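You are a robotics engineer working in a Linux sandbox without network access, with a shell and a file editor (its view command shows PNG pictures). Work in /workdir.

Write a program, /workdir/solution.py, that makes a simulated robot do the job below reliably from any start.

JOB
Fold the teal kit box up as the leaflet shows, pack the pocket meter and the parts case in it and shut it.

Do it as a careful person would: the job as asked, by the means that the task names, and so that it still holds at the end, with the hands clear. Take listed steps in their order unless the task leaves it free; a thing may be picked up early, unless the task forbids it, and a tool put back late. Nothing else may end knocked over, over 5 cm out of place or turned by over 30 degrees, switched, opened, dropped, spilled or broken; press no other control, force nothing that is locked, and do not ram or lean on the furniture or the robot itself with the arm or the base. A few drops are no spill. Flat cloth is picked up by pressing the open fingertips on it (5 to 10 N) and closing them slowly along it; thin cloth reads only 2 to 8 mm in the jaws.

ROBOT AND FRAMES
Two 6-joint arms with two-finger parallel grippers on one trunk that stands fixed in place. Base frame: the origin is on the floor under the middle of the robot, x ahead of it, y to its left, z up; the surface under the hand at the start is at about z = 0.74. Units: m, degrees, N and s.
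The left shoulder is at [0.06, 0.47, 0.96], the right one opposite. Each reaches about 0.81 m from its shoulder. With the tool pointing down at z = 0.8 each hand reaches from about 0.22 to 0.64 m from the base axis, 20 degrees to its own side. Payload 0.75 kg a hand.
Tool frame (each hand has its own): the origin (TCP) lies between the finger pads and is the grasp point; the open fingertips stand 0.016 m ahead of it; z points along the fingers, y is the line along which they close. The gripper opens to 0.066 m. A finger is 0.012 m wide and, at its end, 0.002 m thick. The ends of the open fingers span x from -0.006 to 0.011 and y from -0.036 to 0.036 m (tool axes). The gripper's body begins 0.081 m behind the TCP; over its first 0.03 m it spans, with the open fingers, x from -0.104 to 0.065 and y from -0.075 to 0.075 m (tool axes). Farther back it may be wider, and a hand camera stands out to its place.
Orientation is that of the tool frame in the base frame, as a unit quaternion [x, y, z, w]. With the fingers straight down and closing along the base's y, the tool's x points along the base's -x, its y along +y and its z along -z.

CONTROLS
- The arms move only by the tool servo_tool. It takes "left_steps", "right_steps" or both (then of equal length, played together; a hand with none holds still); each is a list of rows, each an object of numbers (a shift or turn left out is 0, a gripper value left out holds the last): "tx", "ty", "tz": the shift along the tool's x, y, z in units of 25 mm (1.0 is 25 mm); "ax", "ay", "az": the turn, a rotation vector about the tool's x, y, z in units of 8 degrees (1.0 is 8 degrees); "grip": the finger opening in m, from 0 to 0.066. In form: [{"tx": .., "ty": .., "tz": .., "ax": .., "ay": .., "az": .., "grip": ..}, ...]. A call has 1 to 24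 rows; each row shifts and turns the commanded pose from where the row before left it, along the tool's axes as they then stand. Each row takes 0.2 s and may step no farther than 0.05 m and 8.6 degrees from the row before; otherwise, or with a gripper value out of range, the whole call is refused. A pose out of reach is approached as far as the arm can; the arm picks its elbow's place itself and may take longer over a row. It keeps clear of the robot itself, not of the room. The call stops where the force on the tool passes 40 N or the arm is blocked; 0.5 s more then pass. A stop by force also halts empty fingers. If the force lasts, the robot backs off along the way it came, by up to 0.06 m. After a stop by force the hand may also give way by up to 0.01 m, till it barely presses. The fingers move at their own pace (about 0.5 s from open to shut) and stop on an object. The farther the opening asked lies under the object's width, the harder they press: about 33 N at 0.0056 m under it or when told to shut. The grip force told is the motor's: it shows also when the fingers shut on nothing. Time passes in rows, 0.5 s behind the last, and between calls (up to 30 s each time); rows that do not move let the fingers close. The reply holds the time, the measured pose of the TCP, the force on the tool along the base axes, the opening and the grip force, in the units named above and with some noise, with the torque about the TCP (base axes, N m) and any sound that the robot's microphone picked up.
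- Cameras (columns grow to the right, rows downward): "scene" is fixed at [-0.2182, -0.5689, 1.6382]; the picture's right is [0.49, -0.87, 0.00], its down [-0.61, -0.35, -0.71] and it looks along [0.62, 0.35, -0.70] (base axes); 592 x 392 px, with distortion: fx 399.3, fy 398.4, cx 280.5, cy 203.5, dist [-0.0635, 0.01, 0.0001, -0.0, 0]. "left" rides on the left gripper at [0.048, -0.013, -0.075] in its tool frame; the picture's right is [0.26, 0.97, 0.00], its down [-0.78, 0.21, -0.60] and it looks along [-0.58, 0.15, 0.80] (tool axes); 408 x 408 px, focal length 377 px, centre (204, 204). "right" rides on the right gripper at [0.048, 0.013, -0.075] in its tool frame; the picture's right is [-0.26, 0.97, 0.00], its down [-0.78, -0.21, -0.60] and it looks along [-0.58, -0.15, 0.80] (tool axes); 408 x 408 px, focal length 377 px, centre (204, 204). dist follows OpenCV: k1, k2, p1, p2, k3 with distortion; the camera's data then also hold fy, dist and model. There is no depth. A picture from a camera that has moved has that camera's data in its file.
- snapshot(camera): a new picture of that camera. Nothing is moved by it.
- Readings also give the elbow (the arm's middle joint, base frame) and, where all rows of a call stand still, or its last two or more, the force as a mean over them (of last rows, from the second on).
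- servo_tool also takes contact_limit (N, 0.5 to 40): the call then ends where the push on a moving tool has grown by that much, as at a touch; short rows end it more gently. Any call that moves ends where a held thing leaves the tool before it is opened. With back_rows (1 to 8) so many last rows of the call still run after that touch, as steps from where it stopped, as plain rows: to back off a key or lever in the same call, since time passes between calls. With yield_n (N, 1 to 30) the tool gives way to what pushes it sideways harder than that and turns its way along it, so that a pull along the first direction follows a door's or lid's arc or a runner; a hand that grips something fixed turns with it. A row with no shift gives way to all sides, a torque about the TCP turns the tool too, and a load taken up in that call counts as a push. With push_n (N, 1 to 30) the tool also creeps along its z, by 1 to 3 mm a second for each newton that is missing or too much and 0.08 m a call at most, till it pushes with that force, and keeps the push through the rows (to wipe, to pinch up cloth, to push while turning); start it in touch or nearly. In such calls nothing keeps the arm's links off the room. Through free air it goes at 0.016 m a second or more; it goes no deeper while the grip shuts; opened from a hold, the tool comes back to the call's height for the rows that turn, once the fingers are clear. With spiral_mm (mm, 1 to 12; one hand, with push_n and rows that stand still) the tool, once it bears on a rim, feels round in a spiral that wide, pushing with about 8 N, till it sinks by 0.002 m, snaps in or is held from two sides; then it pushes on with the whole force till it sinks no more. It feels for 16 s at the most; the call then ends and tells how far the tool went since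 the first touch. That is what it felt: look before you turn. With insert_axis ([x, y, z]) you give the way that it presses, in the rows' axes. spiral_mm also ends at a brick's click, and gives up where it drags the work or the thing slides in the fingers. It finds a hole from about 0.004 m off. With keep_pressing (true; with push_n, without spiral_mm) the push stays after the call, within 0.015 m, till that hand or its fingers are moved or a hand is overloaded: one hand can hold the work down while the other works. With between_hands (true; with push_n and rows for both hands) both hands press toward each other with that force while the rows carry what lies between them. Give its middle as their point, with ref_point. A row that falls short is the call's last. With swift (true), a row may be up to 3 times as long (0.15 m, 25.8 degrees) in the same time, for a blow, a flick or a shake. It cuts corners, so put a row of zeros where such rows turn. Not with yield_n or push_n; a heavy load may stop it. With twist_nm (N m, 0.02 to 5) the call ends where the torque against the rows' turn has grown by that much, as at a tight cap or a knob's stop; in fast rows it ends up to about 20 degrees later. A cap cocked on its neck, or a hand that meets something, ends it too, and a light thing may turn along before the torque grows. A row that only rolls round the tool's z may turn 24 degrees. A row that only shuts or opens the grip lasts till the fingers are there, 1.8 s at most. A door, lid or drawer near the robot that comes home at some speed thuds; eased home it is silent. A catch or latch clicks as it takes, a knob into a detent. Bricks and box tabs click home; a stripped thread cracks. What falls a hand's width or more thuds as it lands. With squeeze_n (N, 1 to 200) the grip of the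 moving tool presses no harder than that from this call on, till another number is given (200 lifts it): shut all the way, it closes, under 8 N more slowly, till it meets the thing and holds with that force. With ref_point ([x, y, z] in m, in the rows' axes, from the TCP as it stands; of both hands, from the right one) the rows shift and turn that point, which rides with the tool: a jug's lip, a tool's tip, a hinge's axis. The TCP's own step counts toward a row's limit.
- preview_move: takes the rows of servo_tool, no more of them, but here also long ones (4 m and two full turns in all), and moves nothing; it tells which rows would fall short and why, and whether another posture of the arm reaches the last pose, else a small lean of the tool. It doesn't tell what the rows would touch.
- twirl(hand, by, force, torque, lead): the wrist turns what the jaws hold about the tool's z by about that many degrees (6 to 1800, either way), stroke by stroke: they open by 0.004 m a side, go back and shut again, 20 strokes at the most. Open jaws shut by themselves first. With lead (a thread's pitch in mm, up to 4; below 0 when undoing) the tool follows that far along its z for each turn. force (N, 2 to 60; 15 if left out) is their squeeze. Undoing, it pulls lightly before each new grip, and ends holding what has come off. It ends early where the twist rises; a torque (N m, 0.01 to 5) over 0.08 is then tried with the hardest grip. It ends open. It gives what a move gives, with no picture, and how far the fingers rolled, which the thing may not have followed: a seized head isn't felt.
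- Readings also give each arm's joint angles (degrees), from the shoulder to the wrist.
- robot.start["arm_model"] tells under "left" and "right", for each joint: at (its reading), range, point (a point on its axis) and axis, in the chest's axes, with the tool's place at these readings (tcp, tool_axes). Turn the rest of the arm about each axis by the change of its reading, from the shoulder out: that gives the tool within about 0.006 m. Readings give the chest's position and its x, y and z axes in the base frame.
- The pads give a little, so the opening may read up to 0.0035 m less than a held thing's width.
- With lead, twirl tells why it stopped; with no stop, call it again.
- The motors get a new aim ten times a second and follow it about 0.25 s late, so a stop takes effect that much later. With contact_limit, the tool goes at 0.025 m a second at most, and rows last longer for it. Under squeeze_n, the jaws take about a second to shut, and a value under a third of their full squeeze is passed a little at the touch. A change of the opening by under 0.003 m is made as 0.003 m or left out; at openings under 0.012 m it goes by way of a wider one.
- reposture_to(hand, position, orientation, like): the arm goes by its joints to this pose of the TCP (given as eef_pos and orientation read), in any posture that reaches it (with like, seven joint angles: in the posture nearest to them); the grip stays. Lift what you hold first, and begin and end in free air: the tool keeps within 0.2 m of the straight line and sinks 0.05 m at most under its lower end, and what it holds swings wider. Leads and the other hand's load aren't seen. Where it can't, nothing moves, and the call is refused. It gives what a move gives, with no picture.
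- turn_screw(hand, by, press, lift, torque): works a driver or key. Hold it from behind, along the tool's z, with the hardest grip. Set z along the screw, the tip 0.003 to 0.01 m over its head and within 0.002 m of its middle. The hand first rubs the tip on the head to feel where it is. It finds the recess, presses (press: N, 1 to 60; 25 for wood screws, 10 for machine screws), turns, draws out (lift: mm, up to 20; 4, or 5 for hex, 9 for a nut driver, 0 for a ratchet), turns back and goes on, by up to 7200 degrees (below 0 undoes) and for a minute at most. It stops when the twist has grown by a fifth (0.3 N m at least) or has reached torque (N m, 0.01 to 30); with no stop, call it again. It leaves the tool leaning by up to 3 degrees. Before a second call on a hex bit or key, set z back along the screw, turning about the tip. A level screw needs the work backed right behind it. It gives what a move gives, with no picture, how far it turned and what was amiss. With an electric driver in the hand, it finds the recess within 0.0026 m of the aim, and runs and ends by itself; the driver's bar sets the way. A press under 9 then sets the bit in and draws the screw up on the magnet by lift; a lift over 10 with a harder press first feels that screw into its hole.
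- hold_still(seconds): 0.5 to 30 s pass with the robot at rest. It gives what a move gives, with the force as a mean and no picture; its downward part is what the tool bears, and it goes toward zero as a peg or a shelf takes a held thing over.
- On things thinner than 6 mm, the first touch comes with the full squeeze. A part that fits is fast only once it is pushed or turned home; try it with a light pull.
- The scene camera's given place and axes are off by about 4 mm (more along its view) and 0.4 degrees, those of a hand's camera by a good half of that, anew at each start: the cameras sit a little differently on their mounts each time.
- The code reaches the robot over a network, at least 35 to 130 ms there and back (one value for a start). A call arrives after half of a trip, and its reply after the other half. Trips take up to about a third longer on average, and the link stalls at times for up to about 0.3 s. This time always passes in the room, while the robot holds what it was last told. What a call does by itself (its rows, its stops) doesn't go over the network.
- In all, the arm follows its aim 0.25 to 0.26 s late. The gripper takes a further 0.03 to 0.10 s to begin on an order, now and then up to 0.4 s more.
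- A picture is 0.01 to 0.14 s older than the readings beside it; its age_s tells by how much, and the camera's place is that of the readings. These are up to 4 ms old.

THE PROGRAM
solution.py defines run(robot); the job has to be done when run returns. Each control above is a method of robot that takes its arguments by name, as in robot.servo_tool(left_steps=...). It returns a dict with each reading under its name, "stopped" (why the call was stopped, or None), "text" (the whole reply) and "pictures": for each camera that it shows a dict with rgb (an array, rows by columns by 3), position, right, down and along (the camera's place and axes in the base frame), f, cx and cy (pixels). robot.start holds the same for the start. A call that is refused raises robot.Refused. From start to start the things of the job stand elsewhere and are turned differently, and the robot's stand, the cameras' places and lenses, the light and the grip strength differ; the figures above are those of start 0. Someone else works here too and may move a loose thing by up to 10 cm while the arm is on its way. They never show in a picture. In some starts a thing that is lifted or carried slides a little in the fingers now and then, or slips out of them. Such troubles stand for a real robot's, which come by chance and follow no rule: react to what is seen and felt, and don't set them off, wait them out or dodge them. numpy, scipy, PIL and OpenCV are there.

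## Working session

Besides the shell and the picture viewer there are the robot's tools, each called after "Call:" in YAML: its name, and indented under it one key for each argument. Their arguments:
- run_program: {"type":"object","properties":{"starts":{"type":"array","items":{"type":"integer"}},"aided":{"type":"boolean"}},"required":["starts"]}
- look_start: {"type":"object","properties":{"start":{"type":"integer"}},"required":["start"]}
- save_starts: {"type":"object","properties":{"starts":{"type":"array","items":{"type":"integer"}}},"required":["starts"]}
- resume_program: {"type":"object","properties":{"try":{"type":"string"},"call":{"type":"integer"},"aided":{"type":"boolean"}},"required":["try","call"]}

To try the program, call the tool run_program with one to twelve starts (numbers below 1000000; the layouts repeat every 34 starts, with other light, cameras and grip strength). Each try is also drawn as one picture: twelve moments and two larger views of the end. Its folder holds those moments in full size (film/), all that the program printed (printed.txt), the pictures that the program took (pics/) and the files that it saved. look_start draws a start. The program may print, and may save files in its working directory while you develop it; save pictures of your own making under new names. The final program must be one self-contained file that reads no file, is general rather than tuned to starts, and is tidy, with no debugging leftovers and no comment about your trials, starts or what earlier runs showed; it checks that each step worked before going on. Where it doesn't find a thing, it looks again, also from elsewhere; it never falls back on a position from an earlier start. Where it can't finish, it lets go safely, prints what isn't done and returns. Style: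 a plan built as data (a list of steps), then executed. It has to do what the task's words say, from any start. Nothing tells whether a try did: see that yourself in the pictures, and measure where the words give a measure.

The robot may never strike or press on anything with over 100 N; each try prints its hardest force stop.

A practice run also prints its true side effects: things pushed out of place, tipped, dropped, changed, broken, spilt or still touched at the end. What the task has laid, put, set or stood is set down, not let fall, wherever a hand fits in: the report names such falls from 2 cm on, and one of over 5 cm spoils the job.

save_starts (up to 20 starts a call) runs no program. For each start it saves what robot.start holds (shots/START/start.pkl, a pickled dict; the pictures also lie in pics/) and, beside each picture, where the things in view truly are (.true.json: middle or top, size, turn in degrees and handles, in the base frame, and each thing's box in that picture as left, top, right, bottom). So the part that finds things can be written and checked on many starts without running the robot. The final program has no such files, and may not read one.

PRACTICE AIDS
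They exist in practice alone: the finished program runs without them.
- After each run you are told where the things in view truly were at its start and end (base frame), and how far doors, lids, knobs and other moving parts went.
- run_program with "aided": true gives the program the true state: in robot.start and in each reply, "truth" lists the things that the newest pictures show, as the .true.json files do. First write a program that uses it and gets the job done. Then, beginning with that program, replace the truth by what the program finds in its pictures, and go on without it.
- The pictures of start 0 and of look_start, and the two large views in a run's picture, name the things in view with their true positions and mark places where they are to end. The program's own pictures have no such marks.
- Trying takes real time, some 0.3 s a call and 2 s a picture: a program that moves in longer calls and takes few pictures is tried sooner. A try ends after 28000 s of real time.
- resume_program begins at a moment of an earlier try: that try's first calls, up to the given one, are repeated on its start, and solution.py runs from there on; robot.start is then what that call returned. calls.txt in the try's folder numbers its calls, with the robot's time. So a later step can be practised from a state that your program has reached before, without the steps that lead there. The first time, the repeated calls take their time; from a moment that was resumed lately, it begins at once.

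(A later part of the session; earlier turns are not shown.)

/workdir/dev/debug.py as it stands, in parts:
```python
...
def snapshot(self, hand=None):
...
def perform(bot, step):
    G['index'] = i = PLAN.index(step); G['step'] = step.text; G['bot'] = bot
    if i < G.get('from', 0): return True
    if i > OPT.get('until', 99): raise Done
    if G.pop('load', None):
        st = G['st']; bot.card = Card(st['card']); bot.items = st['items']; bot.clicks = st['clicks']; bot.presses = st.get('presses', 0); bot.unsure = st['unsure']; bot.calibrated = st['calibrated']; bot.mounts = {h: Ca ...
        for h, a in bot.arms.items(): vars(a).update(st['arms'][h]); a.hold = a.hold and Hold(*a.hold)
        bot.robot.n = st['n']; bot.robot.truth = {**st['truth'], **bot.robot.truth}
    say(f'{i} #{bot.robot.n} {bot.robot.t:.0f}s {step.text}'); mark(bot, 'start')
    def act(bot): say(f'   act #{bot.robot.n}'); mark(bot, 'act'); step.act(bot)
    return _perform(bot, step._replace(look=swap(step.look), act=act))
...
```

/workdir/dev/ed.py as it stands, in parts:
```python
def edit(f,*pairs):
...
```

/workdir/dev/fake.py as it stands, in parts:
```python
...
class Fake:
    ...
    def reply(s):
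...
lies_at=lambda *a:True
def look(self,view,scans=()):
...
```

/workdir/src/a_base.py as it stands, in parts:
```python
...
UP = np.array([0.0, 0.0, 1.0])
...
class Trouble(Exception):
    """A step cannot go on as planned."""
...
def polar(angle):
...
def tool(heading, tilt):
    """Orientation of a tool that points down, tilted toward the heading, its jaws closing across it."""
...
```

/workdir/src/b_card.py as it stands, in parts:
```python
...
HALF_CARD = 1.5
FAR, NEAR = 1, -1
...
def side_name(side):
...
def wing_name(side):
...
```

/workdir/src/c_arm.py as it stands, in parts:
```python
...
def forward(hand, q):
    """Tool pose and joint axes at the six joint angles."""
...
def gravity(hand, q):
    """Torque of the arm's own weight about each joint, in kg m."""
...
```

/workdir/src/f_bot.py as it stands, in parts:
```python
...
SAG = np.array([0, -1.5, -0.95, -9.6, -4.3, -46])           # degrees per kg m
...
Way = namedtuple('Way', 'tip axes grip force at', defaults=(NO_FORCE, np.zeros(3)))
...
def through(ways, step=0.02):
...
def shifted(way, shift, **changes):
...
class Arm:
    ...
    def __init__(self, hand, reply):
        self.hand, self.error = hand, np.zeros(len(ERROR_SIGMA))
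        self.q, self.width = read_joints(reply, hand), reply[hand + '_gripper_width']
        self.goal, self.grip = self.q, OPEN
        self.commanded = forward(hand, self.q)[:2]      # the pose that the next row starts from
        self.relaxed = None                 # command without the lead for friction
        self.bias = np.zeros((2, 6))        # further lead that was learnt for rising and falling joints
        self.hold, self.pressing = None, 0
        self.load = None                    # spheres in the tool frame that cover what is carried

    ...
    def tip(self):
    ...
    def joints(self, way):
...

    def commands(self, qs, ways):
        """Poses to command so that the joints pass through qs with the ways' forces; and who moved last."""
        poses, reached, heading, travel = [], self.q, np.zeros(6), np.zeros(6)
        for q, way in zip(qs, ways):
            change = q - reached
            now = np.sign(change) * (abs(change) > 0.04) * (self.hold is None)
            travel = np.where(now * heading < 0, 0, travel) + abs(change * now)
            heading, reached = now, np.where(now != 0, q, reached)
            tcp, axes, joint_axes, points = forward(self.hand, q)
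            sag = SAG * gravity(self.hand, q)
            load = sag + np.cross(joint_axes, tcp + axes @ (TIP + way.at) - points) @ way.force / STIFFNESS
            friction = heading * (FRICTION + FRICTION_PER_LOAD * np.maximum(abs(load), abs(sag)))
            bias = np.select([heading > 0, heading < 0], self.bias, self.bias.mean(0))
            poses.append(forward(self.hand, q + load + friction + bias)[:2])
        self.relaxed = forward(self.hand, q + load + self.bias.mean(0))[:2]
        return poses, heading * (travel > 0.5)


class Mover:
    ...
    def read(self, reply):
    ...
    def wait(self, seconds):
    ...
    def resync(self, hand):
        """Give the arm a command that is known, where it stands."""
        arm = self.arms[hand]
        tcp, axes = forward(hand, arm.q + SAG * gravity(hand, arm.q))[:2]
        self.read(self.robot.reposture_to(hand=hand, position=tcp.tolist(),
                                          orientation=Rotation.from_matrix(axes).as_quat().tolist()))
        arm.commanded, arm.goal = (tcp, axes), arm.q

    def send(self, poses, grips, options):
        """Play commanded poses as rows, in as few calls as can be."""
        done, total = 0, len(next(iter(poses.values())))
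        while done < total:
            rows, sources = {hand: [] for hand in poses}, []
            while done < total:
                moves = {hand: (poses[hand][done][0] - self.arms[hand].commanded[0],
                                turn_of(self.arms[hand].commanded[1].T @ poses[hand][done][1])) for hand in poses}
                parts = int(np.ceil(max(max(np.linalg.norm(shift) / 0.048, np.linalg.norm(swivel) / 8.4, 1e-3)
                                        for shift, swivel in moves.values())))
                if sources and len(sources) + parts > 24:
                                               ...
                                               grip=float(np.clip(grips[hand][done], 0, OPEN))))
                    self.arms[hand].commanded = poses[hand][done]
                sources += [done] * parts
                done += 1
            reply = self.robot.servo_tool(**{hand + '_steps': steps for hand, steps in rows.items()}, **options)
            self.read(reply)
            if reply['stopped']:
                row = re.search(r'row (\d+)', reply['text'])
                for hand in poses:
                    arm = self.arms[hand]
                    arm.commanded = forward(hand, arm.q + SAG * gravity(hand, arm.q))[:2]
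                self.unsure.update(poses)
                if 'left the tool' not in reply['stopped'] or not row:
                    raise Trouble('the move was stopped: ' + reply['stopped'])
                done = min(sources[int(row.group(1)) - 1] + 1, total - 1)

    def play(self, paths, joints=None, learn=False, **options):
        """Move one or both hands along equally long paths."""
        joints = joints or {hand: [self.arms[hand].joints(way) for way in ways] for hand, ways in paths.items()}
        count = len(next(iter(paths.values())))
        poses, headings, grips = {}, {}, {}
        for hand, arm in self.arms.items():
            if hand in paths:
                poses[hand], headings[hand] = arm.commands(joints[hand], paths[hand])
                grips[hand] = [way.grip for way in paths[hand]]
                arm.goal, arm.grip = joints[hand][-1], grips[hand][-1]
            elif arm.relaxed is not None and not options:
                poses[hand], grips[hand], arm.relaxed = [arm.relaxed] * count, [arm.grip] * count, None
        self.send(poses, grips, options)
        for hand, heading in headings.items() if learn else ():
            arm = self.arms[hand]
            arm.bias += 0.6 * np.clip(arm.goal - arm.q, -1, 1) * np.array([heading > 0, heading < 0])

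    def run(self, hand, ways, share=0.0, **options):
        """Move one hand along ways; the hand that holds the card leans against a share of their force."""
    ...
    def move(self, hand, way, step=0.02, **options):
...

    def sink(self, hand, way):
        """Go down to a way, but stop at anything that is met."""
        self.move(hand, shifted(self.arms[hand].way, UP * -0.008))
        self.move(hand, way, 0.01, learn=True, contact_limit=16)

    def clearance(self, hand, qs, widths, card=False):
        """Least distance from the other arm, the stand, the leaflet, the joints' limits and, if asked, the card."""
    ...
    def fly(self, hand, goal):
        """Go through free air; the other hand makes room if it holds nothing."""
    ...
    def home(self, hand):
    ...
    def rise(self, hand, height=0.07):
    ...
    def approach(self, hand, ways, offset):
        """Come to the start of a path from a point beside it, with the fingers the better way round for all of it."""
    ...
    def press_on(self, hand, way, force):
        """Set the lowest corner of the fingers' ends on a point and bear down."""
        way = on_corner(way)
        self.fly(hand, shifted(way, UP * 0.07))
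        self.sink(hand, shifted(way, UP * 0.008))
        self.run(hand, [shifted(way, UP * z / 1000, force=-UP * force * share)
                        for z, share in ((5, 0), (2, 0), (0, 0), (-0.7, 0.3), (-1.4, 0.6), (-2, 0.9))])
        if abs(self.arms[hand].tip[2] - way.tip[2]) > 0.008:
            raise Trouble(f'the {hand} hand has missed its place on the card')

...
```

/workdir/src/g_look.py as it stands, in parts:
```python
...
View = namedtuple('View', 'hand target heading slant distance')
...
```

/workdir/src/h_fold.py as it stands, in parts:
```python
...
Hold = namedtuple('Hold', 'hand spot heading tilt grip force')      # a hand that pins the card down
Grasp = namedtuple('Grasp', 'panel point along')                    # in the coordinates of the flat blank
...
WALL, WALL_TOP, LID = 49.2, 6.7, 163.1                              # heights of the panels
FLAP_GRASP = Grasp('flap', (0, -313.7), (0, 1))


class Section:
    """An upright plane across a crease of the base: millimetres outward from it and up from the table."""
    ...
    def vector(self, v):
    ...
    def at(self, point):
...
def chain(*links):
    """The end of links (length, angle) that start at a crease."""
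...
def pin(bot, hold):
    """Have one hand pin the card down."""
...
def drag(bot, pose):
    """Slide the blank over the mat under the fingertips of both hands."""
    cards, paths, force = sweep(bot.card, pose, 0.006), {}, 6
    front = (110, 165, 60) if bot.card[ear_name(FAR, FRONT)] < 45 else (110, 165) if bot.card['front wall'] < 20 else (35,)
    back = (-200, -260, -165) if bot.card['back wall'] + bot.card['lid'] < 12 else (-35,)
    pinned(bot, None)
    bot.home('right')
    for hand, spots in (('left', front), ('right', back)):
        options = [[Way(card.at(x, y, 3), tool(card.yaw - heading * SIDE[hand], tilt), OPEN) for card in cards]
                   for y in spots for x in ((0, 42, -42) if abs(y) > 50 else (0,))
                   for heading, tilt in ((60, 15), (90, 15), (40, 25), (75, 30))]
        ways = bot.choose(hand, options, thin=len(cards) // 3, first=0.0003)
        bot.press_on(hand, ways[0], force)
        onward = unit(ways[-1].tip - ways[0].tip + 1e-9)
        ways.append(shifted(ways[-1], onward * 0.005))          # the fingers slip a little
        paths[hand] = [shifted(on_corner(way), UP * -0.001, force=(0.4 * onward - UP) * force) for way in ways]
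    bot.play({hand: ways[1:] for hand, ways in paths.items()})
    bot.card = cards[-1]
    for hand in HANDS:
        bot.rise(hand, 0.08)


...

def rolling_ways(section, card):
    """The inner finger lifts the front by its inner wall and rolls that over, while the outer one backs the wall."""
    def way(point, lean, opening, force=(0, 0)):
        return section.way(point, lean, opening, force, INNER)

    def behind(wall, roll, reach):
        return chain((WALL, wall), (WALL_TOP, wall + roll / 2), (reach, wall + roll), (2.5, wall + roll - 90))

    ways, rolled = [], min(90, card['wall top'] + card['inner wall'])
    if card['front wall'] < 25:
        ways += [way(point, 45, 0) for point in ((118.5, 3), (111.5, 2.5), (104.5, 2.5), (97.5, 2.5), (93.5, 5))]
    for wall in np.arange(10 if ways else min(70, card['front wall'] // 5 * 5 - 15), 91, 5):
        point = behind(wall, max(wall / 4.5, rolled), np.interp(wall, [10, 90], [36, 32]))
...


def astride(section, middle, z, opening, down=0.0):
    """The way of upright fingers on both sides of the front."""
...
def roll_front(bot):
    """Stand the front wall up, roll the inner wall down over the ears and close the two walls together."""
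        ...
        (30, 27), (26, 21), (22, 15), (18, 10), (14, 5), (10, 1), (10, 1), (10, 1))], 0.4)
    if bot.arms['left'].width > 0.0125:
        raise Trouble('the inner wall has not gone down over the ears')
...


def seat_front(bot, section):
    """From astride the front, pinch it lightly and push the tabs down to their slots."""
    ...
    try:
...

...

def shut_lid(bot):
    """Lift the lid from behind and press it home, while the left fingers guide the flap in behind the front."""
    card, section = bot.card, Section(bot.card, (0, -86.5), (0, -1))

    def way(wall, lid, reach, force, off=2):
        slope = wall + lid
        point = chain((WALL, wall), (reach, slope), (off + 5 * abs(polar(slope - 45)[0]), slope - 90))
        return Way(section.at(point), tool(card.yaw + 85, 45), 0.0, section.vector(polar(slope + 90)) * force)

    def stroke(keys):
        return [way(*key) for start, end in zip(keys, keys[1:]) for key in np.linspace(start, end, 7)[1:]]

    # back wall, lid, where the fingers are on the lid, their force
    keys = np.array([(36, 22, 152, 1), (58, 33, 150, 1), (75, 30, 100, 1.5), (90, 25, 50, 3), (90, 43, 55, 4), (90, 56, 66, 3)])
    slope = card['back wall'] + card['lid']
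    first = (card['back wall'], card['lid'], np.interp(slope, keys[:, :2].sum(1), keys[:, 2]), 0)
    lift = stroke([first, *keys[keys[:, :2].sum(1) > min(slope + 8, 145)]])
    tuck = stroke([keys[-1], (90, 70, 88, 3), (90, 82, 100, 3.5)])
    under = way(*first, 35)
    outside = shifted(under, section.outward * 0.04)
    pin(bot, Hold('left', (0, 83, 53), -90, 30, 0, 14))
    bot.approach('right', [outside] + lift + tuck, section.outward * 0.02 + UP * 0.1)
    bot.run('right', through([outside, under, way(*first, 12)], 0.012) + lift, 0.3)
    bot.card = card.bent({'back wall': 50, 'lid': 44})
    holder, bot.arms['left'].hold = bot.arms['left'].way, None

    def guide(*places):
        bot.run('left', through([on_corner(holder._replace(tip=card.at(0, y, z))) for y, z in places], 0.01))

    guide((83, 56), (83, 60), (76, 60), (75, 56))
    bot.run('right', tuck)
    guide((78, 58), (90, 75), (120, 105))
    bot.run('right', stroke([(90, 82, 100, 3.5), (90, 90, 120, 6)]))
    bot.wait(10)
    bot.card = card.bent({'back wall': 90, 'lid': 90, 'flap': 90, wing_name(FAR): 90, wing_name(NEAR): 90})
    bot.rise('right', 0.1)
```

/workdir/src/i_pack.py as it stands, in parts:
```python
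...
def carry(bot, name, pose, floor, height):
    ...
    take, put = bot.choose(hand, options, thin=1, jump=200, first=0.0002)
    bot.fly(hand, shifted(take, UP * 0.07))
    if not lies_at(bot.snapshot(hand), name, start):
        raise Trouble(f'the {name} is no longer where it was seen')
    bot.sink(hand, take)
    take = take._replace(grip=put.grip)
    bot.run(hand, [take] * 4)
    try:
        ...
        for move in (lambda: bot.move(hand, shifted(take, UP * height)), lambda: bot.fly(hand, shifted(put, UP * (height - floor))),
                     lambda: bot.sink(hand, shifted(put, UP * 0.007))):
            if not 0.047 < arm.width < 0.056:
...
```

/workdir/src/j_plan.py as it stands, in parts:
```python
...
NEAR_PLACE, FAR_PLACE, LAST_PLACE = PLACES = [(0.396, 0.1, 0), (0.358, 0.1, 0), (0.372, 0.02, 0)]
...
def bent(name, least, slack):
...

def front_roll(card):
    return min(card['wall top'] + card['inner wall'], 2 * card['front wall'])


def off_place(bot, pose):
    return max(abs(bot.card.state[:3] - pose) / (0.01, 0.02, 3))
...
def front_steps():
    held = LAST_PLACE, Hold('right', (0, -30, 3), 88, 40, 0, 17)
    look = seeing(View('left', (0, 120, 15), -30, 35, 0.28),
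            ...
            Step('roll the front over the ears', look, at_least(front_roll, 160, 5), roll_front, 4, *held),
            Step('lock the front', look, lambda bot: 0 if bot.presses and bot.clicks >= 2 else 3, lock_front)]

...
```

```bash
cd /workdir; for d in runs/057_start3 runs/057_start8; do echo $d; grep -E 'shut_lid|guide|withdraw|look ' $d/verb.txt | tail -32 | cut -c1-200 | sed 's/ q \[[^]]*\]//' | head -22; done
```

```text
runs/057_start3
#478 1326s act/shut_lid l tip [-0.6 80.5 54.4] err [-0.6 1.8 0.9] F [1 -1 14] w0.0 | [ 0.369  0.025 -1.   ] fw=89 wt=84 iw=95 bw=90 lid=58 fl=81 fwg=87 ffe=90 fbe=90 nwg=88 nf
#479 1328s shut_lid/guide l tip [0.9 71.6 56.1] err [0.9 0.9 -2.4] F [-11 10 5] w0.0 | [ 0.369  0.025 -1.   ] fw=89 wt=84 iw=95 bw=90 lid=58 fl=90 fwg=87 ffe=90 fbe=90 nwg=88 
#480 1330s act/shut_lid r tip [12.1 6.2 86.0] err [12.1 -5.7 16.5] F [7 7 -0] w0.4 | [0.384 0.061 1.   ] fw=89 wt=84 iw=95 bw=90 lid=60 fl=130 fwg=87 ffe=90 fbe=90 nwg=88 nfe=90 
#481 1333s perform/withdraw l tip [8.4 104.8 97.4] err [-3.1 5.3 -12.6] F [-2 5 -16] w15.2 | [0.381 0.063 0.   ] fw=89 wt=84 iw=95 bw=90 lid=66 fl=123 fwg=87 ffe=90 fbe=90 nwg
#482 1336s perform/withdraw r tip [-1.4 -12.4 118.2] err [-4.5 -0.9 -1.7] F [-3 -0 -8] w15.2 | [ 0.375  0.061 -3.   ] fw=89 wt=84 iw=95 bw=84 lid=64 fl=98 fwg=87 ffe=90 fbe=89 nw
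   look #489 0.87 pose [376 62] -4.8 err [4.3 -1.5] 0.2 fw=89 wt=89/84 iw=90/95 bw=45 lid=35 fl=80 fs=91? fwg=89/87 ffe=90? fbe=89? ns=88 nwg=88 nfe=90? nbe=90
#498 1385s act/shut_lid r tip [-2.6 -33.4 86.6] err [-2.6 0.0 -3.5] F [-8 -14 6] w0.0 | [ 0.372  0.063 -5.   ] fw=89 wt=84 iw=95 bw=90 lid=58 fl=81 fs=89 fwg=87 fbe=90 ns=89 nwg
#498 1385s act/shut_lid l tip [0.6 81.3 53.5] err [0.6 2.6 -0.0] F [5 -3 13] w0.0 | [ 0.372  0.063 -5.   ] fw=89 wt=84 iw=95 bw=90 lid=58 fl=81 fs=89 fwg=87 fbe=90 ns=89 nwg=8
#499 1386s shut_lid/guide l tip [2.7 69.9 57.2] err [2.7 -0.7 -1.3] F [-11 9 4] w0.0 | [ 0.373  0.063 -5.   ] fw=89 wt=84 iw=95 bw=90 lid=58 fl=92 fs=89 fwg=87 fbe=90 ns=89 nw
#500 1390s act/shut_lid r tip [10.7 6.2 86.3] err [10.7 -5.7 16.7] F [4 6 -1] w0.0 | [ 0.388  0.1   -3.   ] fw=89 wt=84 iw=95 bw=90 lid=60 fl=128 fs=89 fwg=87 fbe=90 ns=89 nwg=8
#501 1392s perform/withdraw l tip [13.4 106.2 105.3] err [0.4 5.9 -4.7] F [-3 6 -11] w15.2 | [ 0.386  0.099 -4.   ] fw=89 wt=84 iw=95 bw=90 lid=67 fl=112 fs=89 fwg=87 fbe=90 n
#502 1395s perform/withdraw r tip [2.1 -13.2 115.9] err [-0.9 -0.5 -3.5] F [-2 -1 -8] w15.2 | [ 0.38  0.1  -5.  ] fw=89 wt=84 iw=95 bw=89 lid=70 fl=81 fs=89 fwg=87 fbe=90 ns=89 
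   look #508 0.94 pose [376 98] -3.4 err [4.3 0.3] -0.4 fw=91 wt=89/84 iw=90/95 bw=49? lid=40 fl=81 fs=91/89 fwg=89/87 ffe=90? fbe=89? ns=88 nwg=88 nfe=90? nbe=90
#517 1440s act/shut_lid r tip [-3.1 -33.8 87.5] err [-3.1 -0.4 -2.6] F [-9 -14 5] w0.0 | [ 0.372  0.098 -3.   ] fw=90 wt=84 iw=95 bw=86 lid=65 fl=81 fs=89 fwg=87 fbe=89 ns=90 nw
#517 1440s act/shut_lid l tip [-0.5 82.2 52.4] err [-0.5 3.5 -1.1] F [1 -0 13] w0.0 | [ 0.372  0.098 -3.   ] fw=90 wt=84 iw=95 bw=86 lid=65 fl=81 fs=89 fwg=87 fbe=89 ns=90 nw
#518 1442s shut_lid/guide l tip [-1.2 71.3 57.3] err [-1.2 0.6 -1.2] F [-11 8 5] w0.0 | [ 0.372  0.098 -3.   ] fw=89 wt=84 iw=95 bw=86 lid=64 fl=82 fs=89 fwg=87 fbe=89 ns=90 
#519 1445s act/shut_lid r tip [10.1 4.1 83.8] err [10.1 -7.7 14.2] F [3 5 -1] w0.0 | [ 0.385  0.129 -2.   ] fw=89 wt=84 iw=95 bw=90 lid=64 fl=124 fs=89 fwg=87 fbe=90 ns=90 nwg=8
#520 1447s perform/withdraw l tip [5.2 99.2 110.0] err [-2.5 -0.7 -0.0] F [-1 -0 -11] w15.2 | [ 0.382  0.129 -2.   ] fw=89 wt=84 iw=95 bw=90 lid=74 fl=82 fs=89 fwg=87 fbe=90 n
#521 1450s perform/withdraw r tip [1.7 -17.7 110.3] err [0.0 -2.8 -4.5] F [3 4 -8] w15.2 | [ 0.379  0.129 -2.   ] fw=89 wt=84 iw=95 bw=84 lid=67 fl=80 fs=89 fwg=87 fbe=89 ns=90 
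   look #527 0.92 pose [381 129] -4.1 err [4.7 0.1] -0.1 fw=92/89 wt=89/84 iw=90/95 bw=47? lid=42 fl=82 fs=91/89 fwg=89/87 ffe=90? fbe=89? ns=89 nwg=87 nfe=90? nbe=90
#536 1488s act/shut_lid r tip [-1.9 -34.0 88.1] err [-1.9 -0.6 -1.9] F [-9 -14 4] w0.0 | [ 0.378  0.131 -3.   ] fw=90 wt=84 iw=95 bw=84 lid=65 fl=81 fs=92 fwg=90 fbe=92 ns=90 nw
#536 1488s act/shut_lid l tip [0.2 83.4 52.3] err [0.2 4.8 -1.2] F [4 -1 13] w0.0 | [ 0.378  0.131 -3.   ] fw=90 wt=84 iw=95 bw=84 lid=65 fl=81 fs=92 fwg=90 fbe=92 ns=90 nwg=
runs/057_start8
#430 1160s act/shut_lid r tip [-5.1 -31.9 87.0] err [-5.1 1.6 -3.0] F [-7 -14 6] w0.0 | [ 0.371  0.017 -1.   ] fw=89 wt=90 iw=90 bw=91 lid=56 fl=81 fwg=87 ffe=90 fbe=90 nwg=87 n
#430 1160s act/shut_lid l tip [-1.3 79.1 55.4] err [-1.3 0.5 1.9] F [3 -5 13] w0.0 | [ 0.371  0.017 -1.   ] fw=89 wt=90 iw=90 bw=91 lid=56 fl=81 fwg=87 ffe=90 fbe=90 nwg=87 nf
#431 1162s shut_lid/guide l tip [1.6 71.6 57.8] err [1.6 0.9 -0.7] F [-7 8 5] w0.0 | [ 0.371  0.018 -1.   ] fw=89 wt=90 iw=90 bw=90 lid=56 fl=90 fwg=87 ffe=90 fbe=90 nwg=87 nf
#432 1165s act/shut_lid r tip [6.3 12.0 86.8] err [6.3 0.1 17.2] F [-9 -26 22] w0.0 | [0.382 0.061 0.   ] fw=89 wt=90 iw=90 bw=91 lid=56 fl=172 fwg=87 ffe=90 fbe=91 nwg=87 nfe=90
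#433 1167s shut_lid/guide l tip [2.0 116.8 106.1] err [2.0 1.1 -1.4] F [12 -8 -6] w0.0 | [0.38  0.063 1.   ] fw=89 wt=90 iw=90 bw=90 lid=60 fl=103 fwg=87 fbe=90 ns=89 nwg=87 n
#434 1169s act/shut_lid r tip [0.7 34.6 67.1] err [0.7 1.1 10.9] F [-8 -15 18] w0.0 | [0.381 0.081 0.   ] fw=89 wt=90 iw=90 bw=91 lid=75 fl=96 fwg=88 fbe=90 ns=89 nwg=88 nfe=90 n
#436 1181s shut_lid/rise r tip [-3.6 32.9 158.6] err [-3.6 -0.6 2.4] F [1 -0 -8] w0.0 | [0.381 0.083 0.   ] fw=89 wt=90 iw=90 bw=90 lid=70 fl=91 fs=89 fwg=88 ffe=90 ns=89 nwg=87
   look #440 0.96 pose [384 82] -0.9 err [3.8 -0.3] -0.9 fw=90 wt=91/90 iw=90 bw=47/49 lid=46/44 fl=91 fs=92/89 fwg=90/87 ffe=89? fbe=91 ns=88/89 nwg=89/87 nfe=93? nbe=91
#449 1220s act/shut_lid r tip [12.3 -43.4 109.1] err [12.3 -10.0 19.0] F [9 10 0] w0.0 | [0.393 0.093 4.   ] fw=90 wt=90 iw=90 bw=73 lid=57 fl=90 fs=90 fwg=86 fbe=114 ns=89 nwg=
#449 1220s act/shut_lid l tip [5.1 86.5 55.8] err [5.1 7.8 2.3] F [-1 1 1] w0.0 | [0.393 0.093 4.   ] fw=90 wt=90 iw=90 bw=73 lid=57 fl=90 fs=90 fwg=86 fbe=114 ns=89 nwg=84 nb
#450 1222s perform/withdraw r tip [5.4 -67.4 142.3] err [-4.2 -2.5 -7.5] F [2 3 -8] w15.0 | [0.39  0.094 2.   ] fw=90 wt=89 iw=90 bw=61 lid=50 fl=90 fs=90 fwg=86 fbe=90 ns=89 nw
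#451 1225s perform/withdraw l tip [3.7 100.6 107.8] err [-0.8 0.7 -2.2] F [-1 -1 -9] w15.0 | [0.385 0.094 3.   ] fw=89 wt=90 iw=89 bw=61 lid=50 fl=90 fs=90 fwg=86 fbe=90 ns=89
   look #456 0.88 pose [389 94] 2.4 err [3.5 0.3] -0.6 fw=92/89 wt=91 iw=90 bw=48/50 lid=47/44 fl=92/90 fs=92/90 fwg=90/86 ffe=89? fbe=91 ns=88 nwg=87/84 nfe=93? nbe=91
#465 1260s act/shut_lid r tip [20.1 -42.7 112.8] err [20.1 -9.3 22.7] F [5 4 -1] w0.0 | [0.4   0.106 9.   ] fw=90 wt=90 iw=90 bw=72 lid=57 fl=90 fs=90 fwg=85 fbe=114 ns=89 nwg=8
#465 1260s act/shut_lid l tip [5.3 88.1 54.4] err [5.3 9.4 0.9] F [-2 2 2] w0.0 | [0.4   0.106 9.   ] fw=90 wt=90 iw=90 bw=72 lid=57 fl=90 fs=90 fwg=85 fbe=114 ns=89 nwg=84 nb
#466 1263s perform/withdraw r tip [16.2 -65.0 151.5] err [-0.8 -0.7 -1.9] F [-0 2 -8] w15.0 | [0.397 0.105 7.   ] fw=91 wt=90 iw=90 bw=62 lid=50 fl=90 fs=90 fwg=85 fbe=90 ns=89 
#467 1265s perform/withdraw l tip [2.7 100.5 109.4] err [-2.2 -1.4 -0.6] F [-1 -1 -9] w15.0 | [0.401 0.102 6.   ] fw=89 wt=89 iw=90 bw=62 lid=50 fl=90 fs=90 fwg=85 fbe=90 ns=8
   look #472 0.89 pose [404 102] 5.2 err [2.8 0.4] -0.8 fw=93/89 wt=91/89 iw=90 bw=47/50 lid=47/44 fl=92/90 fs=93/89 fwg=90/85 ffe=89? fbe=91 ns=88/89 nwg=85 nfe=93? nbe=91
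#481 1301s act/shut_lid r tip [19.6 -42.9 114.0] err [19.6 -9.5 24.0] F [5 4 -0] w0.1 | [ 0.415  0.113 12.   ] fw=90 wt=89 iw=90 bw=72 lid=57 fl=90 fs=90 fwg=85 fbe=114 ns=89 nw
#481 1301s act/shut_lid l tip [4.3 87.5 53.8] err [4.3 8.8 0.3] F [-2 2 2] w0.0 | [ 0.415  0.113 12.   ] fw=90 wt=89 iw=90 bw=72 lid=57 fl=90 fs=90 fwg=85 fbe=114 ns=89 nwg=84
#482 1304s perform/withdraw r tip [11.8 -60.1 151.7] err [-4.7 4.4 -2.9] F [-1 1 -8] w15.0 | [ 0.412  0.111 10.   ] fw=90 wt=89 iw=90 bw=64 lid=51 fl=90 fs=89 fwg=85 fbe=90 ns=8
#483 1306s perform/withdraw l tip [4.2 101.1 108.3] err [-0.3 0.2 -1.7] F [-0 -2 -9] w15.0 | [0.417 0.109 9.   ] fw=89 wt=89 iw=90 bw=64 lid=52 fl=90 fs=89 fwg=85 fbe=90 ns=89
```

```bash
cd /workdir; ls runs/057_start5/pics | wc -l; ls runs/057_start5/pics | tail -30 | tr '\n' ' '; cat mont; cat runs/057_start5/printed.txt | head; ls dev; cat dev/opt.txt
```

```text
132
301_right.json 301_right.png 308_right.json 308_right.png 318_right.json 318_right.png 329_right.json 329_right.png 333_left.json 333_left.png 341_left.json 341_left.png 349_left.json 349_left.png 357_left.json 357_left.png 372_left.json 372_left.png 379_left.json 379_left.png 393_left.json 393_left.png 400_left.json 400_left.png 411_left.json 411_left.png 418_left.json 418_left.png 431_left.json 431_left.png #!/usr/bin/env python3
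# mont [run] pattern... : tile pictures of a run into view/a.png
import sys,glob,os,cv2,numpy as np
args=sys.argv[1:]; scale=1.0; cols=3
while args and args[0].startswith('-'):
    if args[0]=='-s': scale=float(args[1])
    if args[0]=='-c': cols=int(args[1])
    args=args[2:]
d=sorted(glob.glob('/workdir/runs/*_start*'))[-1]
if args and '_start' in args[0]: d='/workdir/runs/'+args[0]; args=args[1:]
fs=[f for a in (args or ['pics/*.png']) for f in sorted(glob.glob(d+'/'+a))]
ims=[]
for f in fs:
    im=cv2.resize(cv2.imread(f),None,fx=scale,fy=scale,interpolation=cv2.INTER_CUBIC if scale>1 else cv2.INTER_AREA); cv2.putText(im,os.path.basename(f)[:-4],(4,14),0,0.45,(0,255,255),1); ims.append(im)
H=max(i.shape[0] for i in ims); W=max(i.shape[1] for i in ims); cols=min(cols,len(ims)); rows=-(-len(ims)//cols)
o=np.zeros((H*rows,W*cols,3),np.uint8)
for k,i in enumerate(ims): o[k//cols*H:k//cols*H+i.shape[0],k%cols*W:k%cols*W+i.shape[1]]=i
cv2.imwrite('/workdir/view/a.png',o); print(len(ims),o.shape)
an1.py
an2.py
an3.py
an4.py
an5.py
an6.py
an7.py
base0.py
calm.py
debug.py
ed.py
exp.py
fake.py
fing.py
fit0.py
fit1.pkl
fit1.py
kp.py
kp2.py
kp3.py
lib.py
maps.py
motion.py
ortho.py
pnp.pkl
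pnp.py
prim.py
prim_old.py
resume.pkl
t_all.py
t_reg.py
t_scene.py
t_track.py
wls.pycat: dev/opt.txt: No such file or directory
```

```bash
cd /workdir; cat dev/ed.py; sed -n 60,100p dev/fake.py; cat > /tmp/e.py <<'P'
exec(open('/workdir/dev/ed.py').read())
edit('f_bot',
("""        \"\"\"Poses to command so that the joints pass through qs with the ways' forces; and who moved last.\"\"\"
        poses, reached, heading, travel = [], self.q, np.zeros(6), np.zeros(6)""",
"""        \"\"\"How far to lead the joints so that they pass through qs with the ways' forces; and which moved last.\"\"\"
        leads, reached, heading, travel = [], self.q, np.zeros(6), np.zeros(6)"""),
("    def commands(self, qs, ways):", "    def leads(self, qs, ways):"),
("""            poses.append(forward(self.hand, q + load + friction + bias)[:2])
        self.relaxed = forward(self.hand, q + load + self.bias.mean(0))[:2]
        return poses, heading * (travel > 0.5)""",
"""            leads.append(load + friction + bias)
        self.relaxed = load + self.bias.mean(0)
        return leads, heading * (travel > 0.5)"""),
("# command without the lead for friction", "# the last lead without its part for friction"),
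("""    def send(self, poses, grips, options):
        \"\"\"Play commanded poses as rows, in as few calls as can be.\"\"\"
""", """    def send(self, joints, leads, grips, options):
        \"\"\"Play joint angles with their leads as rows, in as few calls as can be.\"\"\"
        poses = {hand: [forward(hand, q + lead)[:2] for q, lead in zip(joints[hand], leads[hand])] for hand in joints}
"""),
("""                for hand in poses:
                    arm = self.arms[hand]
                    arm.commanded = forward(hand, arm.q + SAG * gravity(hand, arm.q))[:2]
                self.unsure.update(poses)
                if 'left the tool' not in reply['stopped'] or not row:
                    raise Trouble('the move was stopped: ' + reply['stopped'])
                done = min(sources[int(row.group(1)) - 1] + 1, total - 1)
""", """                harmless = row and 'left the tool' in reply['stopped']
                done = sources[int(row.group(1)) - 1] if harmless else None
                for hand in poses:
                    arm = self.arms[hand]
                    arm.commanded = forward(hand, arm.q + (leads[hand][done] if harmless else SAG * gravity(hand, arm.q)))[:2]
                self.unsure.update(poses)
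                if not harmless:
                    raise Trouble('the move was stopped: ' + reply['stopped'])
                done = min(done + 1, total - 1)
"""),
("""        joints = joints or {hand: [self.arms[hand].joints(way) for way in ways] for hand, ways in paths.items()}
        count = len(next(iter(paths.values())))
        poses, headings, grips = {}, {}, {}""", """        joints = joints or {hand: [self.arms[hand].joints(way) for way in ways] for hand, ways in paths.items()}
        count = len(next(iter(paths.values())))
        leads, headings, grips = {}, {}, {}"""),
("poses[hand], headings[hand] = arm.commands(joints[hand], paths[hand])", "leads[hand], headings[hand] = arm.leads(joints[hand], paths[hand])"),
("""                poses[hand], grips[hand], arm.relaxed = [arm.relaxed] * count, [arm.grip] * count, None
        self.send(poses, grips, options)""", """                joints[hand], leads[hand], grips[hand] = [arm.goal] * count, [arm.relaxed] * count, [arm.grip] * count
                arm.relaxed = None
        self.send(joints, leads, grips, options)"""),
("        arm.commanded, arm.goal = (tcp, axes), arm.q", "        arm.commanded, arm.goal, arm.relaxed = (tcp, axes), arm.q, None"),
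("""    def sink(self, hand, way):
        \"\"\"Go down to a way, but stop at anything that is met.\"\"\"
        self.move(hand, shifted(self.arms[hand].way, UP * -0.008))
        self.move(hand, way, 0.01, learn=True, contact_limit=16)

""", ""),
("self.sink(hand, shifted(way, UP * 0.008))", "self.move(hand, shifted(way, UP * 0.008), 0.008, learn=True)"),
)
edit('i_pack',
("""    bot.fly(hand, shifted(take, UP * 0.07))
    if not lies_at(bot.snapshot(hand), name, start):
        raise Trouble(f'the {name} is no longer where it was seen')
    bot.sink(hand, take)
""", """    bot.fly(hand, shifted(take, UP * 0.07))
    for lower in (0.028, 0):
        if not lies_at(bot.snapshot(hand), name, start):
            raise Trouble(f'the {name} is no longer where it was seen')
        bot.move(hand, shifted(take, UP * lower), 0.007, learn=True)
"""),
("lambda: bot.sink(hand, shifted(put, UP * 0.007))", "lambda: bot.move(hand, shifted(put, UP * 0.007), 0.008, learn=True)"),
)
edit('h_fold',
("""                   for y in spots for x in ((0, 42, -42) if abs(y) > 50 else (0,))
""", """                   for y in spots for x in (0, 42, -42) if x == 0 or abs(y) > 150 or bot.card[side_name(np.sign(x))] < 20
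"""),
)
P
python3 /tmp/e.py
```

```text
def edit(f,*pairs):
    p=f if f.startswith('/') else '/workdir/src/'+f; s=open(p).read()
    for a,b in pairs:
        if isinstance(a,tuple):
            i=s.index(a[0]); j=s.index(a[1],i) if a[1] else len(s); s=s[:i]+b+s[j:]
        else:
            assert s.count(a)==1,(f,a,s.count(a)); s=s.replace(a,b)
    open(p,'w').write(s)
    r=_route(self,h,g)
    if r[0]<-0.004: print('      %s route %s %.0f'%(text,h,r[0]*1000))
    return r
Mover.route=route
for k in map(int,sys.argv[2:]):
    print('== start',k); T={}
    for f in glob.glob(f'/workdir/shots/{k}/pics/*.true.json'):
        t=json.load(open(f)); T.update({x['name']:x for x in t['things']})
    robot=Fake(k); bot=Worker(robot); b=T['teal kit box']; bot.card=bot.card.placed((*b['centre'][:2],(b['yaw']+360)%360-180))
    for n,d in (('pocket meter',(0.4,0.45,0)),('parts case',(0.45,-0.4,0))): bot.items[n]=np.array((*T[n]['centre'][:2],T[n]['yaw']) if n in T else d)
    def look_for(self,name):
        place=self.items[name][:2]; hand='left' if place[1]>0 else 'right'; self.home(OTHER[hand]); reach=place-shoulder(hand)[:2]
        self.view(hand,np.r_[place,TABLE],np.degrees(np.arctan2(reach[1],reach[0])),np.interp(np.linalg.norm(reach),[0.35,0.6],[5,25]),0.3)
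    Worker.look_for=look_for
    for i,step in enumerate(PLAN[:int(sys.argv[1])+1]):
        text=f'{i} {step.text}'
        try:
            if i==0:
                for h in HANDS: bot.home(h)
                qs={h:[] for h in HANDS}
                for v in CALIBRATION_VIEWS:
                    bot.home(OTHER[v.hand])
                    try: qs[v.hand].append(bot.card_view(v,qs[v.hand]).q)
                    except Trouble as e: print('      view',v,e)
                bot.calibrated=True; continue
            def see():
                for c in step.look.__closure__:
                    if c.cell_contents is _look: c.cell_contents=look
                    if getattr(c.cell_contents,'__name__','')=='look_for': c.cell_contents=look_for
                step.look(bot)
            see()
            if not pinned(bot,step.hold): pin(bot,step.hold); see()
            if step.miss(bot)>1:
                was=dict(bot.items); step.act(bot)
                if 'way' in text: print('   ',text,*[np.round(d[step.text[8:-15]],2) for d in (was,bot.items)],step.miss(bot))
            if 'roll' in text: bot.clicks=0
        except Trouble as e: print('   TROUBLE',text,e)
    print('   time',round(robot.t),'calls',robot.n)Traceback (most recent call last):
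  File "/tmp/e.py", line 2, in <module>
    edit('f_bot',
    ~~~~^^^^^^^^^
    ("""        \"\"\"Poses to command so that the joints pass through qs with the ways' forces; and who moved last.\"\"\"
    ^^^^^^^^^^^^^^^^^^^^^^^^^^^^^^^^^^^^^^^^^^^^^^^^^^^^^^^^^^^^^^^^^^^^^^^^^^^^^^^^^^^^^^^^^^^^^^^^^^^^^^^^^^^^^^^^^^^^^^
    ...<51 lines>...
    ("self.sink(hand, shifted(way, UP * 0.008))", "self.move(hand, shifted(way, UP * 0.008), 0.008, learn=True)"),
    ^^^^^^^^^^^^^^^^^^^^^^^^^^^^^^^^^^^^^^^^^^^^^^^^^^^^^^^^^^^^^^^^^^^^^^^^^^^^^^^^^^^^^^^^^^^^^^^^^^^^^^^^^^^^^^
    )
    ^
  File "<string>", line 2, in edit
FileNotFoundError: [Errno 2] No such file or directory: '/workdir/src/f_bot'
```

```bash
cd /workdir; sed -i "s/edit('f_bot'/edit('f_bot.py'/; s/edit('i_pack'/edit('i_pack.py'/; s/edit('h_fold'/edit('h_fold.py'/" /tmp/e.py; python3 /tmp/e.py; cat > /tmp/e2.py <<'P'
exec(open('/workdir/dev/ed.py').read())
edit('h_fold.py',
(("""    if bot.arms['left'].width > 0.0125:""", "def seat_front"), """    for _ in range(3):
        if bot.arms['left'].width > 0.0125:
            stroke_down(bot, section)
    if bot.arms['left'].width > 0.0125:
        bot.run('left', [astride(section, -28, z, 66) for z in (8, 8, 8, 8, 20, 35, 50, 70, 90)])
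        raise Trouble('the inner wall has not gone down over the ears')
    seat_front(bot, section)


def stroke_down(bot, section):
    \"\"\"Draw an inner wall that stands off the ears down and in, between fingers that pinch it lightly.\"\"\"
    span = bot.arms['left'].width * 1000
    bot.run('left', [astride(section, -span / 2 - 1, z, span + 9) for z in (8, 8, 12, 16)])
    try:
        bot.run('left', [astride(section, HALF_CARD - np.interp(z, [4, 16], [9, span]) / 2, z, 0, (16 - z) / 3)
                         for z in [16] * 6 + [14, 12, 10, 8, 7, 6, 5, 4, 4, 4]], 0.4, squeeze_n=8)
    finally:
        bot.run('left', [bot.arms['left'].way] * 3, squeeze_n=200)


"""),
("""    bot.home('right')
    if bot.presses:
""", """    if front_roll(bot.card) < 150:
        pin(bot, BASE_HOLD)
        return roll_front(bot)
    bot.home('right')
    if bot.presses:
"""),
("FLAP_GRASP = Grasp('flap', (0, -313.7), (0, 1))\n", "FLAP_GRASP = Grasp('flap', (0, -313.7), (0, 1))\nBASE_HOLD = Hold('right', (0, -30, 3), 88, 40, 0, 17)\n"),
("def rolling_ways(section, card):", """def front_roll(card):
    return min(card['wall top'] + card['inner wall'], 2 * card['front wall'])


def rolling_ways(section, card):"""),
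(("def shut_lid(bot):", None), '''def shut_lid(bot):
    """Lift the lid from behind and press it home, while the left fingers hold the front and guide the flap in."""
    bot.look(View('left', (0, 45, 30), -70, 25, 0.28))
    card, section = bot.card, Section(bot.card, (0, -86.5), (0, -1))

    def way(wall, lid, reach, force, off=2):
        slope = wall + lid
        point = chain((WALL, wall), (reach, slope), (off + 5 * abs(polar(slope - 45)[0]), slope - 90))
        return Way(section.at(point), tool(card.yaw + 85, 45), 0.0, section.vector(polar(slope + 90)) * force)

    def stroke(*keys):
        return [way(*key) for start, end in zip(keys, keys[1:]) for key in np.linspace(start, end, 7)[1:]]

    # Keys: back wall, lid, where the fingers are on the lid, their force.
    # A lid that has been bent before is pushed low down, or its wings would run into the back ears.
    lid, slope = card['lid'], card['back wall'] + card['lid']
    if lid < 32:
        keys = np.array([(36, 22, 152, 1), (58, 33, 150, 1), (75, 30, 100, 1.5), (90, 25, 50, 3), (90, 45, 55, 4), (90, 60, 70, 3)])
    else:
        keys = np.array([(80 - lid, lid, 110, 1), (103 - lid, lid, 40, 2), (70, lid + 2, 8, 4), (90, lid + 4, 8, 7), (90, lid + 16, 35, 5)])
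    first = (card['back wall'], lid, np.interp(slope, keys[:, :2].sum(1), keys[:, 2]), 0)
    tucked = (90, 82, 100, 4)
    lift = stroke(first, *keys[(keys[:, :2].sum(1) > slope + 8) & (keys[:, 1] < 70)], (90, 72, 90, 3), tucked)
    under = way(*first, 35)
    outside = shifted(under, section.outward * 0.04)
    pin(bot, Hold('left', (0, 82 if lid < 32 else 81, 53), -90, 30, 0, 14))
    bot.approach('right', [outside] + lift, section.outward * 0.02 + UP * 0.1)
    bot.run('right', through([outside, under, way(*first, 12)], 0.012) + lift, 0.3)
    bot.card = card.bent({'back wall': 50, 'lid': 44})
    if bot.arms['right'].tip[2] > lift[-1].tip[2] + 0.002:
        raise Trouble('the flap has not gone in behind the front')
    holder, bot.arms['left'].hold = bot.arms['left'].way, None
    bot.run('left', through([holder._replace(tip=card.at(0, y, z)) for y, z in ((83, 58), (120, 100))]))
    bot.run('right', stroke(tucked, (90, 90, 112, 6)))
    bot.wait(10)
    bot.card = card.bent({'back wall': 90, 'lid': 90, 'flap': 90, wing_name(FAR): 90, wing_name(NEAR): 90})
    bot.rise('right', 0.1)


'''),
)
edit('j_plan.py',
("""def front_roll(card):
    return min(card['wall top'] + card['inner wall'], 2 * card['front wall'])


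""", ""),
("held = LAST_PLACE, Hold('right', (0, -30, 3), 88, 40, 0, 17)", "held = LAST_PLACE, BASE_HOLD"),
("lambda bot: 0 if bot.presses and bot.clicks >= 2 else 3, lock_front)", "lambda bot: 0 if bot.presses and bot.clicks >= 2 else 3, lock_front, 6)"),
)
P
python3 /tmp/e2.py; ./mk; tail -c 300 src/h_fold.py | cat -A | tail -5; python3 dev/fake.py 28 0 2 2>&1 | tail -20
```

```text
1866 solution.py
    bot.wait(10)$
    bot.card = card.bent({'back wall': 90, 'lid': 90, 'flap': 90, wing_name(FAR): 90, wing_name(NEAR): 90})$
    bot.rise('right', 0.1)$
$
$
== start 0
    3 put the pocket meter out of the way [ 0.44  0.3  27.  ] [0.52 0.38 0.  ] 0
      24 fold in the near wing tight right -8 (-8, 'joint', (47, -6, 147, 80, 10, 11)) ['fold_wing', 'bend', 'run'] [ 0.316 -0.192  0.861]
   time 926 calls 286
== start 2
      option a place is out of the left arm's reach
      option a place is out of the left arm's reach
      view View(hand='left', target=(0, 60, 0), heading=120, slant=15, distance=0.28) the left hand has no room for a move
    3 put the pocket meter out of the way [ 0.31  0.27 66.  ] [0.52 0.38 0.  ] 0
    4 put the parts case out of the way [  0.36  -0.4  -47.  ] [ 0.52 -0.38  0.  ] 0
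      24 fold in the near wing tight right -8 (-8, 'joint', (47, -6, 147, 80, 10, 11)) ['fold_wing', 'bend', 'run'] [ 0.316 -0.192  0.861]
   time 950 calls 298
```

```bash
cd /workdir; python3 - <<'P'
exec(open('/workdir/dev/ed.py').read())
edit('/workdir/dev/debug.py',("a.hold = a.hold and Hold(*a.hold)","a.hold = a.hold and Hold(*a.hold); a.relaxed = None if isinstance(a.relaxed, tuple) else a.relaxed"))
P
echo "dict(until=20)" > dev/opt.txt; ./res 057_start5 311; ./mk
```

```text
19 act 856.3
1866 solution.py
```

Call:
resume_program:
  try: "057_start5"
  call: 311
  aided: true

```text
start 5: the program ran to its end; ended at 975 s after 51 calls; force stops 0; side effects: none; picture: runs/058_start5/film.png
truly, at the start (base frame, m): teal kit box middle [0.342, -0.006, 0.741], turned 163.0 degrees; pocket meter middle [0.462, 0.326, 0.748], turned 92.0 degrees; parts case middle [0.43, -0.354, 0.748], turned 90.0 degrees; teal kit box inner wall middle [0.392, 0.153, 0.741], turned to -0.0 degrees (shut 90.0, open 0.0); teal kit box wall top middle [0.384, 0.127, 0.741], turned to -0.0 degrees (shut 90.0, open 0.0); teal kit box front wall middle [0.376, 0.1, 0.741], turned to -0.0 degrees (shut 90.0, open 0.0); teal kit box left front ear middle [0.482, 0.068, 0.741], turned to -0.0 degrees (shut 90.0, open 0.0); teal kit box back wall middle [0.309, -0.112, 0.741], turned to -0.0 degrees (shut 90.0, open 0.0); teal kit box left back ear middle [0.415, -0.145, 0.741], turned to 0.0 degrees (shut 90.0, open 0.0); teal kit box lid middle [0.277, -0.213, 0.741], turned to 0.0 degrees (shut 90.0, open 0.0); teal kit box left lid wing middle [0.372, -0.247, 0.741], turned to 0.0 degrees (shut 90.0, open 0.0); teal kit box right back ear middle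 [0.203, -0.078, 0.741], turned to 0.0 degrees (shut 90.0, open 0.0); teal kit box right side middle [0.236, 0.027, 0.741], turned to 0.0 degrees (shut 90.0, open 0.0); teal kit box left side middle [0.448, -0.039, 0.741], turned to 0.0 degrees (shut 90.0, open 0.0); teal kit box right lid wing middle [0.18, -0.186, 0.741], turned to 0.0 degrees (shut 90.0, open 0.0); teal kit box lid flap middle [0.247, -0.31, 0.741], turned to 0.0 degrees (shut 90.0, open 0.0)
truly, at the end (base frame, m): teal kit box middle [0.372, 0.018, 0.742], turned -178.0 degrees; pocket meter middle [0.527, 0.371, 0.748], turned 0.0 degrees; teal kit box inside top [0.372, 0.017, 0.743], turned -178.0 degrees; parts case middle [0.499, -0.367, 0.748], turned 180.0 degrees; teal kit box wall top middle [0.37, 0.102, 0.791], turned to 86.8 degrees (shut 90.0, open 0.0); teal kit box front wall middle [0.37, 0.105, 0.766], turned to 89.4 degrees (shut 90.0, open 0.0); teal kit box inner wall middle [0.37, 0.098, 0.767], turned to 92.3 degrees (shut 90.0, open 0.0); teal kit box lid flap middle [0.381, -0.3, 0.742], turned to 0.2 degrees (shut 90.0, open 0.0); teal kit box right side middle [0.286, 0.016, 0.766], turned to 90.7 degrees (shut 90.0, open 0.0); teal kit box right lid wing middle [0.277, -0.205, 0.742], turned to 0.1 degrees (shut 90.0, open 0.0); teal kit box lid middle [0.378, -0.199, 0.741], turned to 0.1 degrees (shut 90.0, open 0.0); teal kit box left lid wing middle [0.479, -0.199, 0.742], turned to 0.1 degrees (shut 90.0, open 0.0); teal kit box left side middle [0.459, 0.021, 0.766], turned to 89.0 degrees (shut 90.0, open 0.0); teal kit box right back ear middle [0.316, -0.067, 0.766], turned to 89.5 degrees (shut 90.0, open 0.0); teal kit box back wall middle [0.375, -0.093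, 0.742], turned to -0.1 degrees (shut 90.0, open 0.0); teal kit box left back ear middle [0.434, -0.064, 0.767], turned to 88.6 degrees (shut 90.0, open 0.0)
truly, parts that move: teal kit box inner wall turns from 90 (shut) to 0 (open) degrees: -0 at the start, -0.8 to 107.3 on the way, 92.3 at the end; teal kit box wall top turns from 90 (shut) to 0 (open) degrees: -0 at the start, -0.7 to 98.3 on the way, 86.8 at the end; teal kit box front wall turns from 90 (shut) to 0 (open) degrees: -0 at the start, -1.4 to 90.8 on the way, 89.4 at the end; teal kit box left front ear turns from 90 (shut) to 0 (open) degrees: -0 at the start, -28.1 to 150.5 on the way, 89.6 at the end; teal kit box back wall turns from 90 (shut) to 0 (open) degrees: -0 at the start, -1.3 to 0.3 on the way, -0.1 at the end; teal kit box left back ear turns from 90 (shut) to 0 (open) degrees: 0 at the start, -28 to 150.1 on the way, 88.6 at the end; teal kit box lid turns from 90 (shut) to 0 (open) degrees: 0 at the start, -0.3 to 1.6 on the way, 0.1 at the end; teal kit box left lid wing turns from 90 (shut) to 0 (open) degrees: 0 at the start, 0 to 0.2 on the way, 0.1 at the end
```

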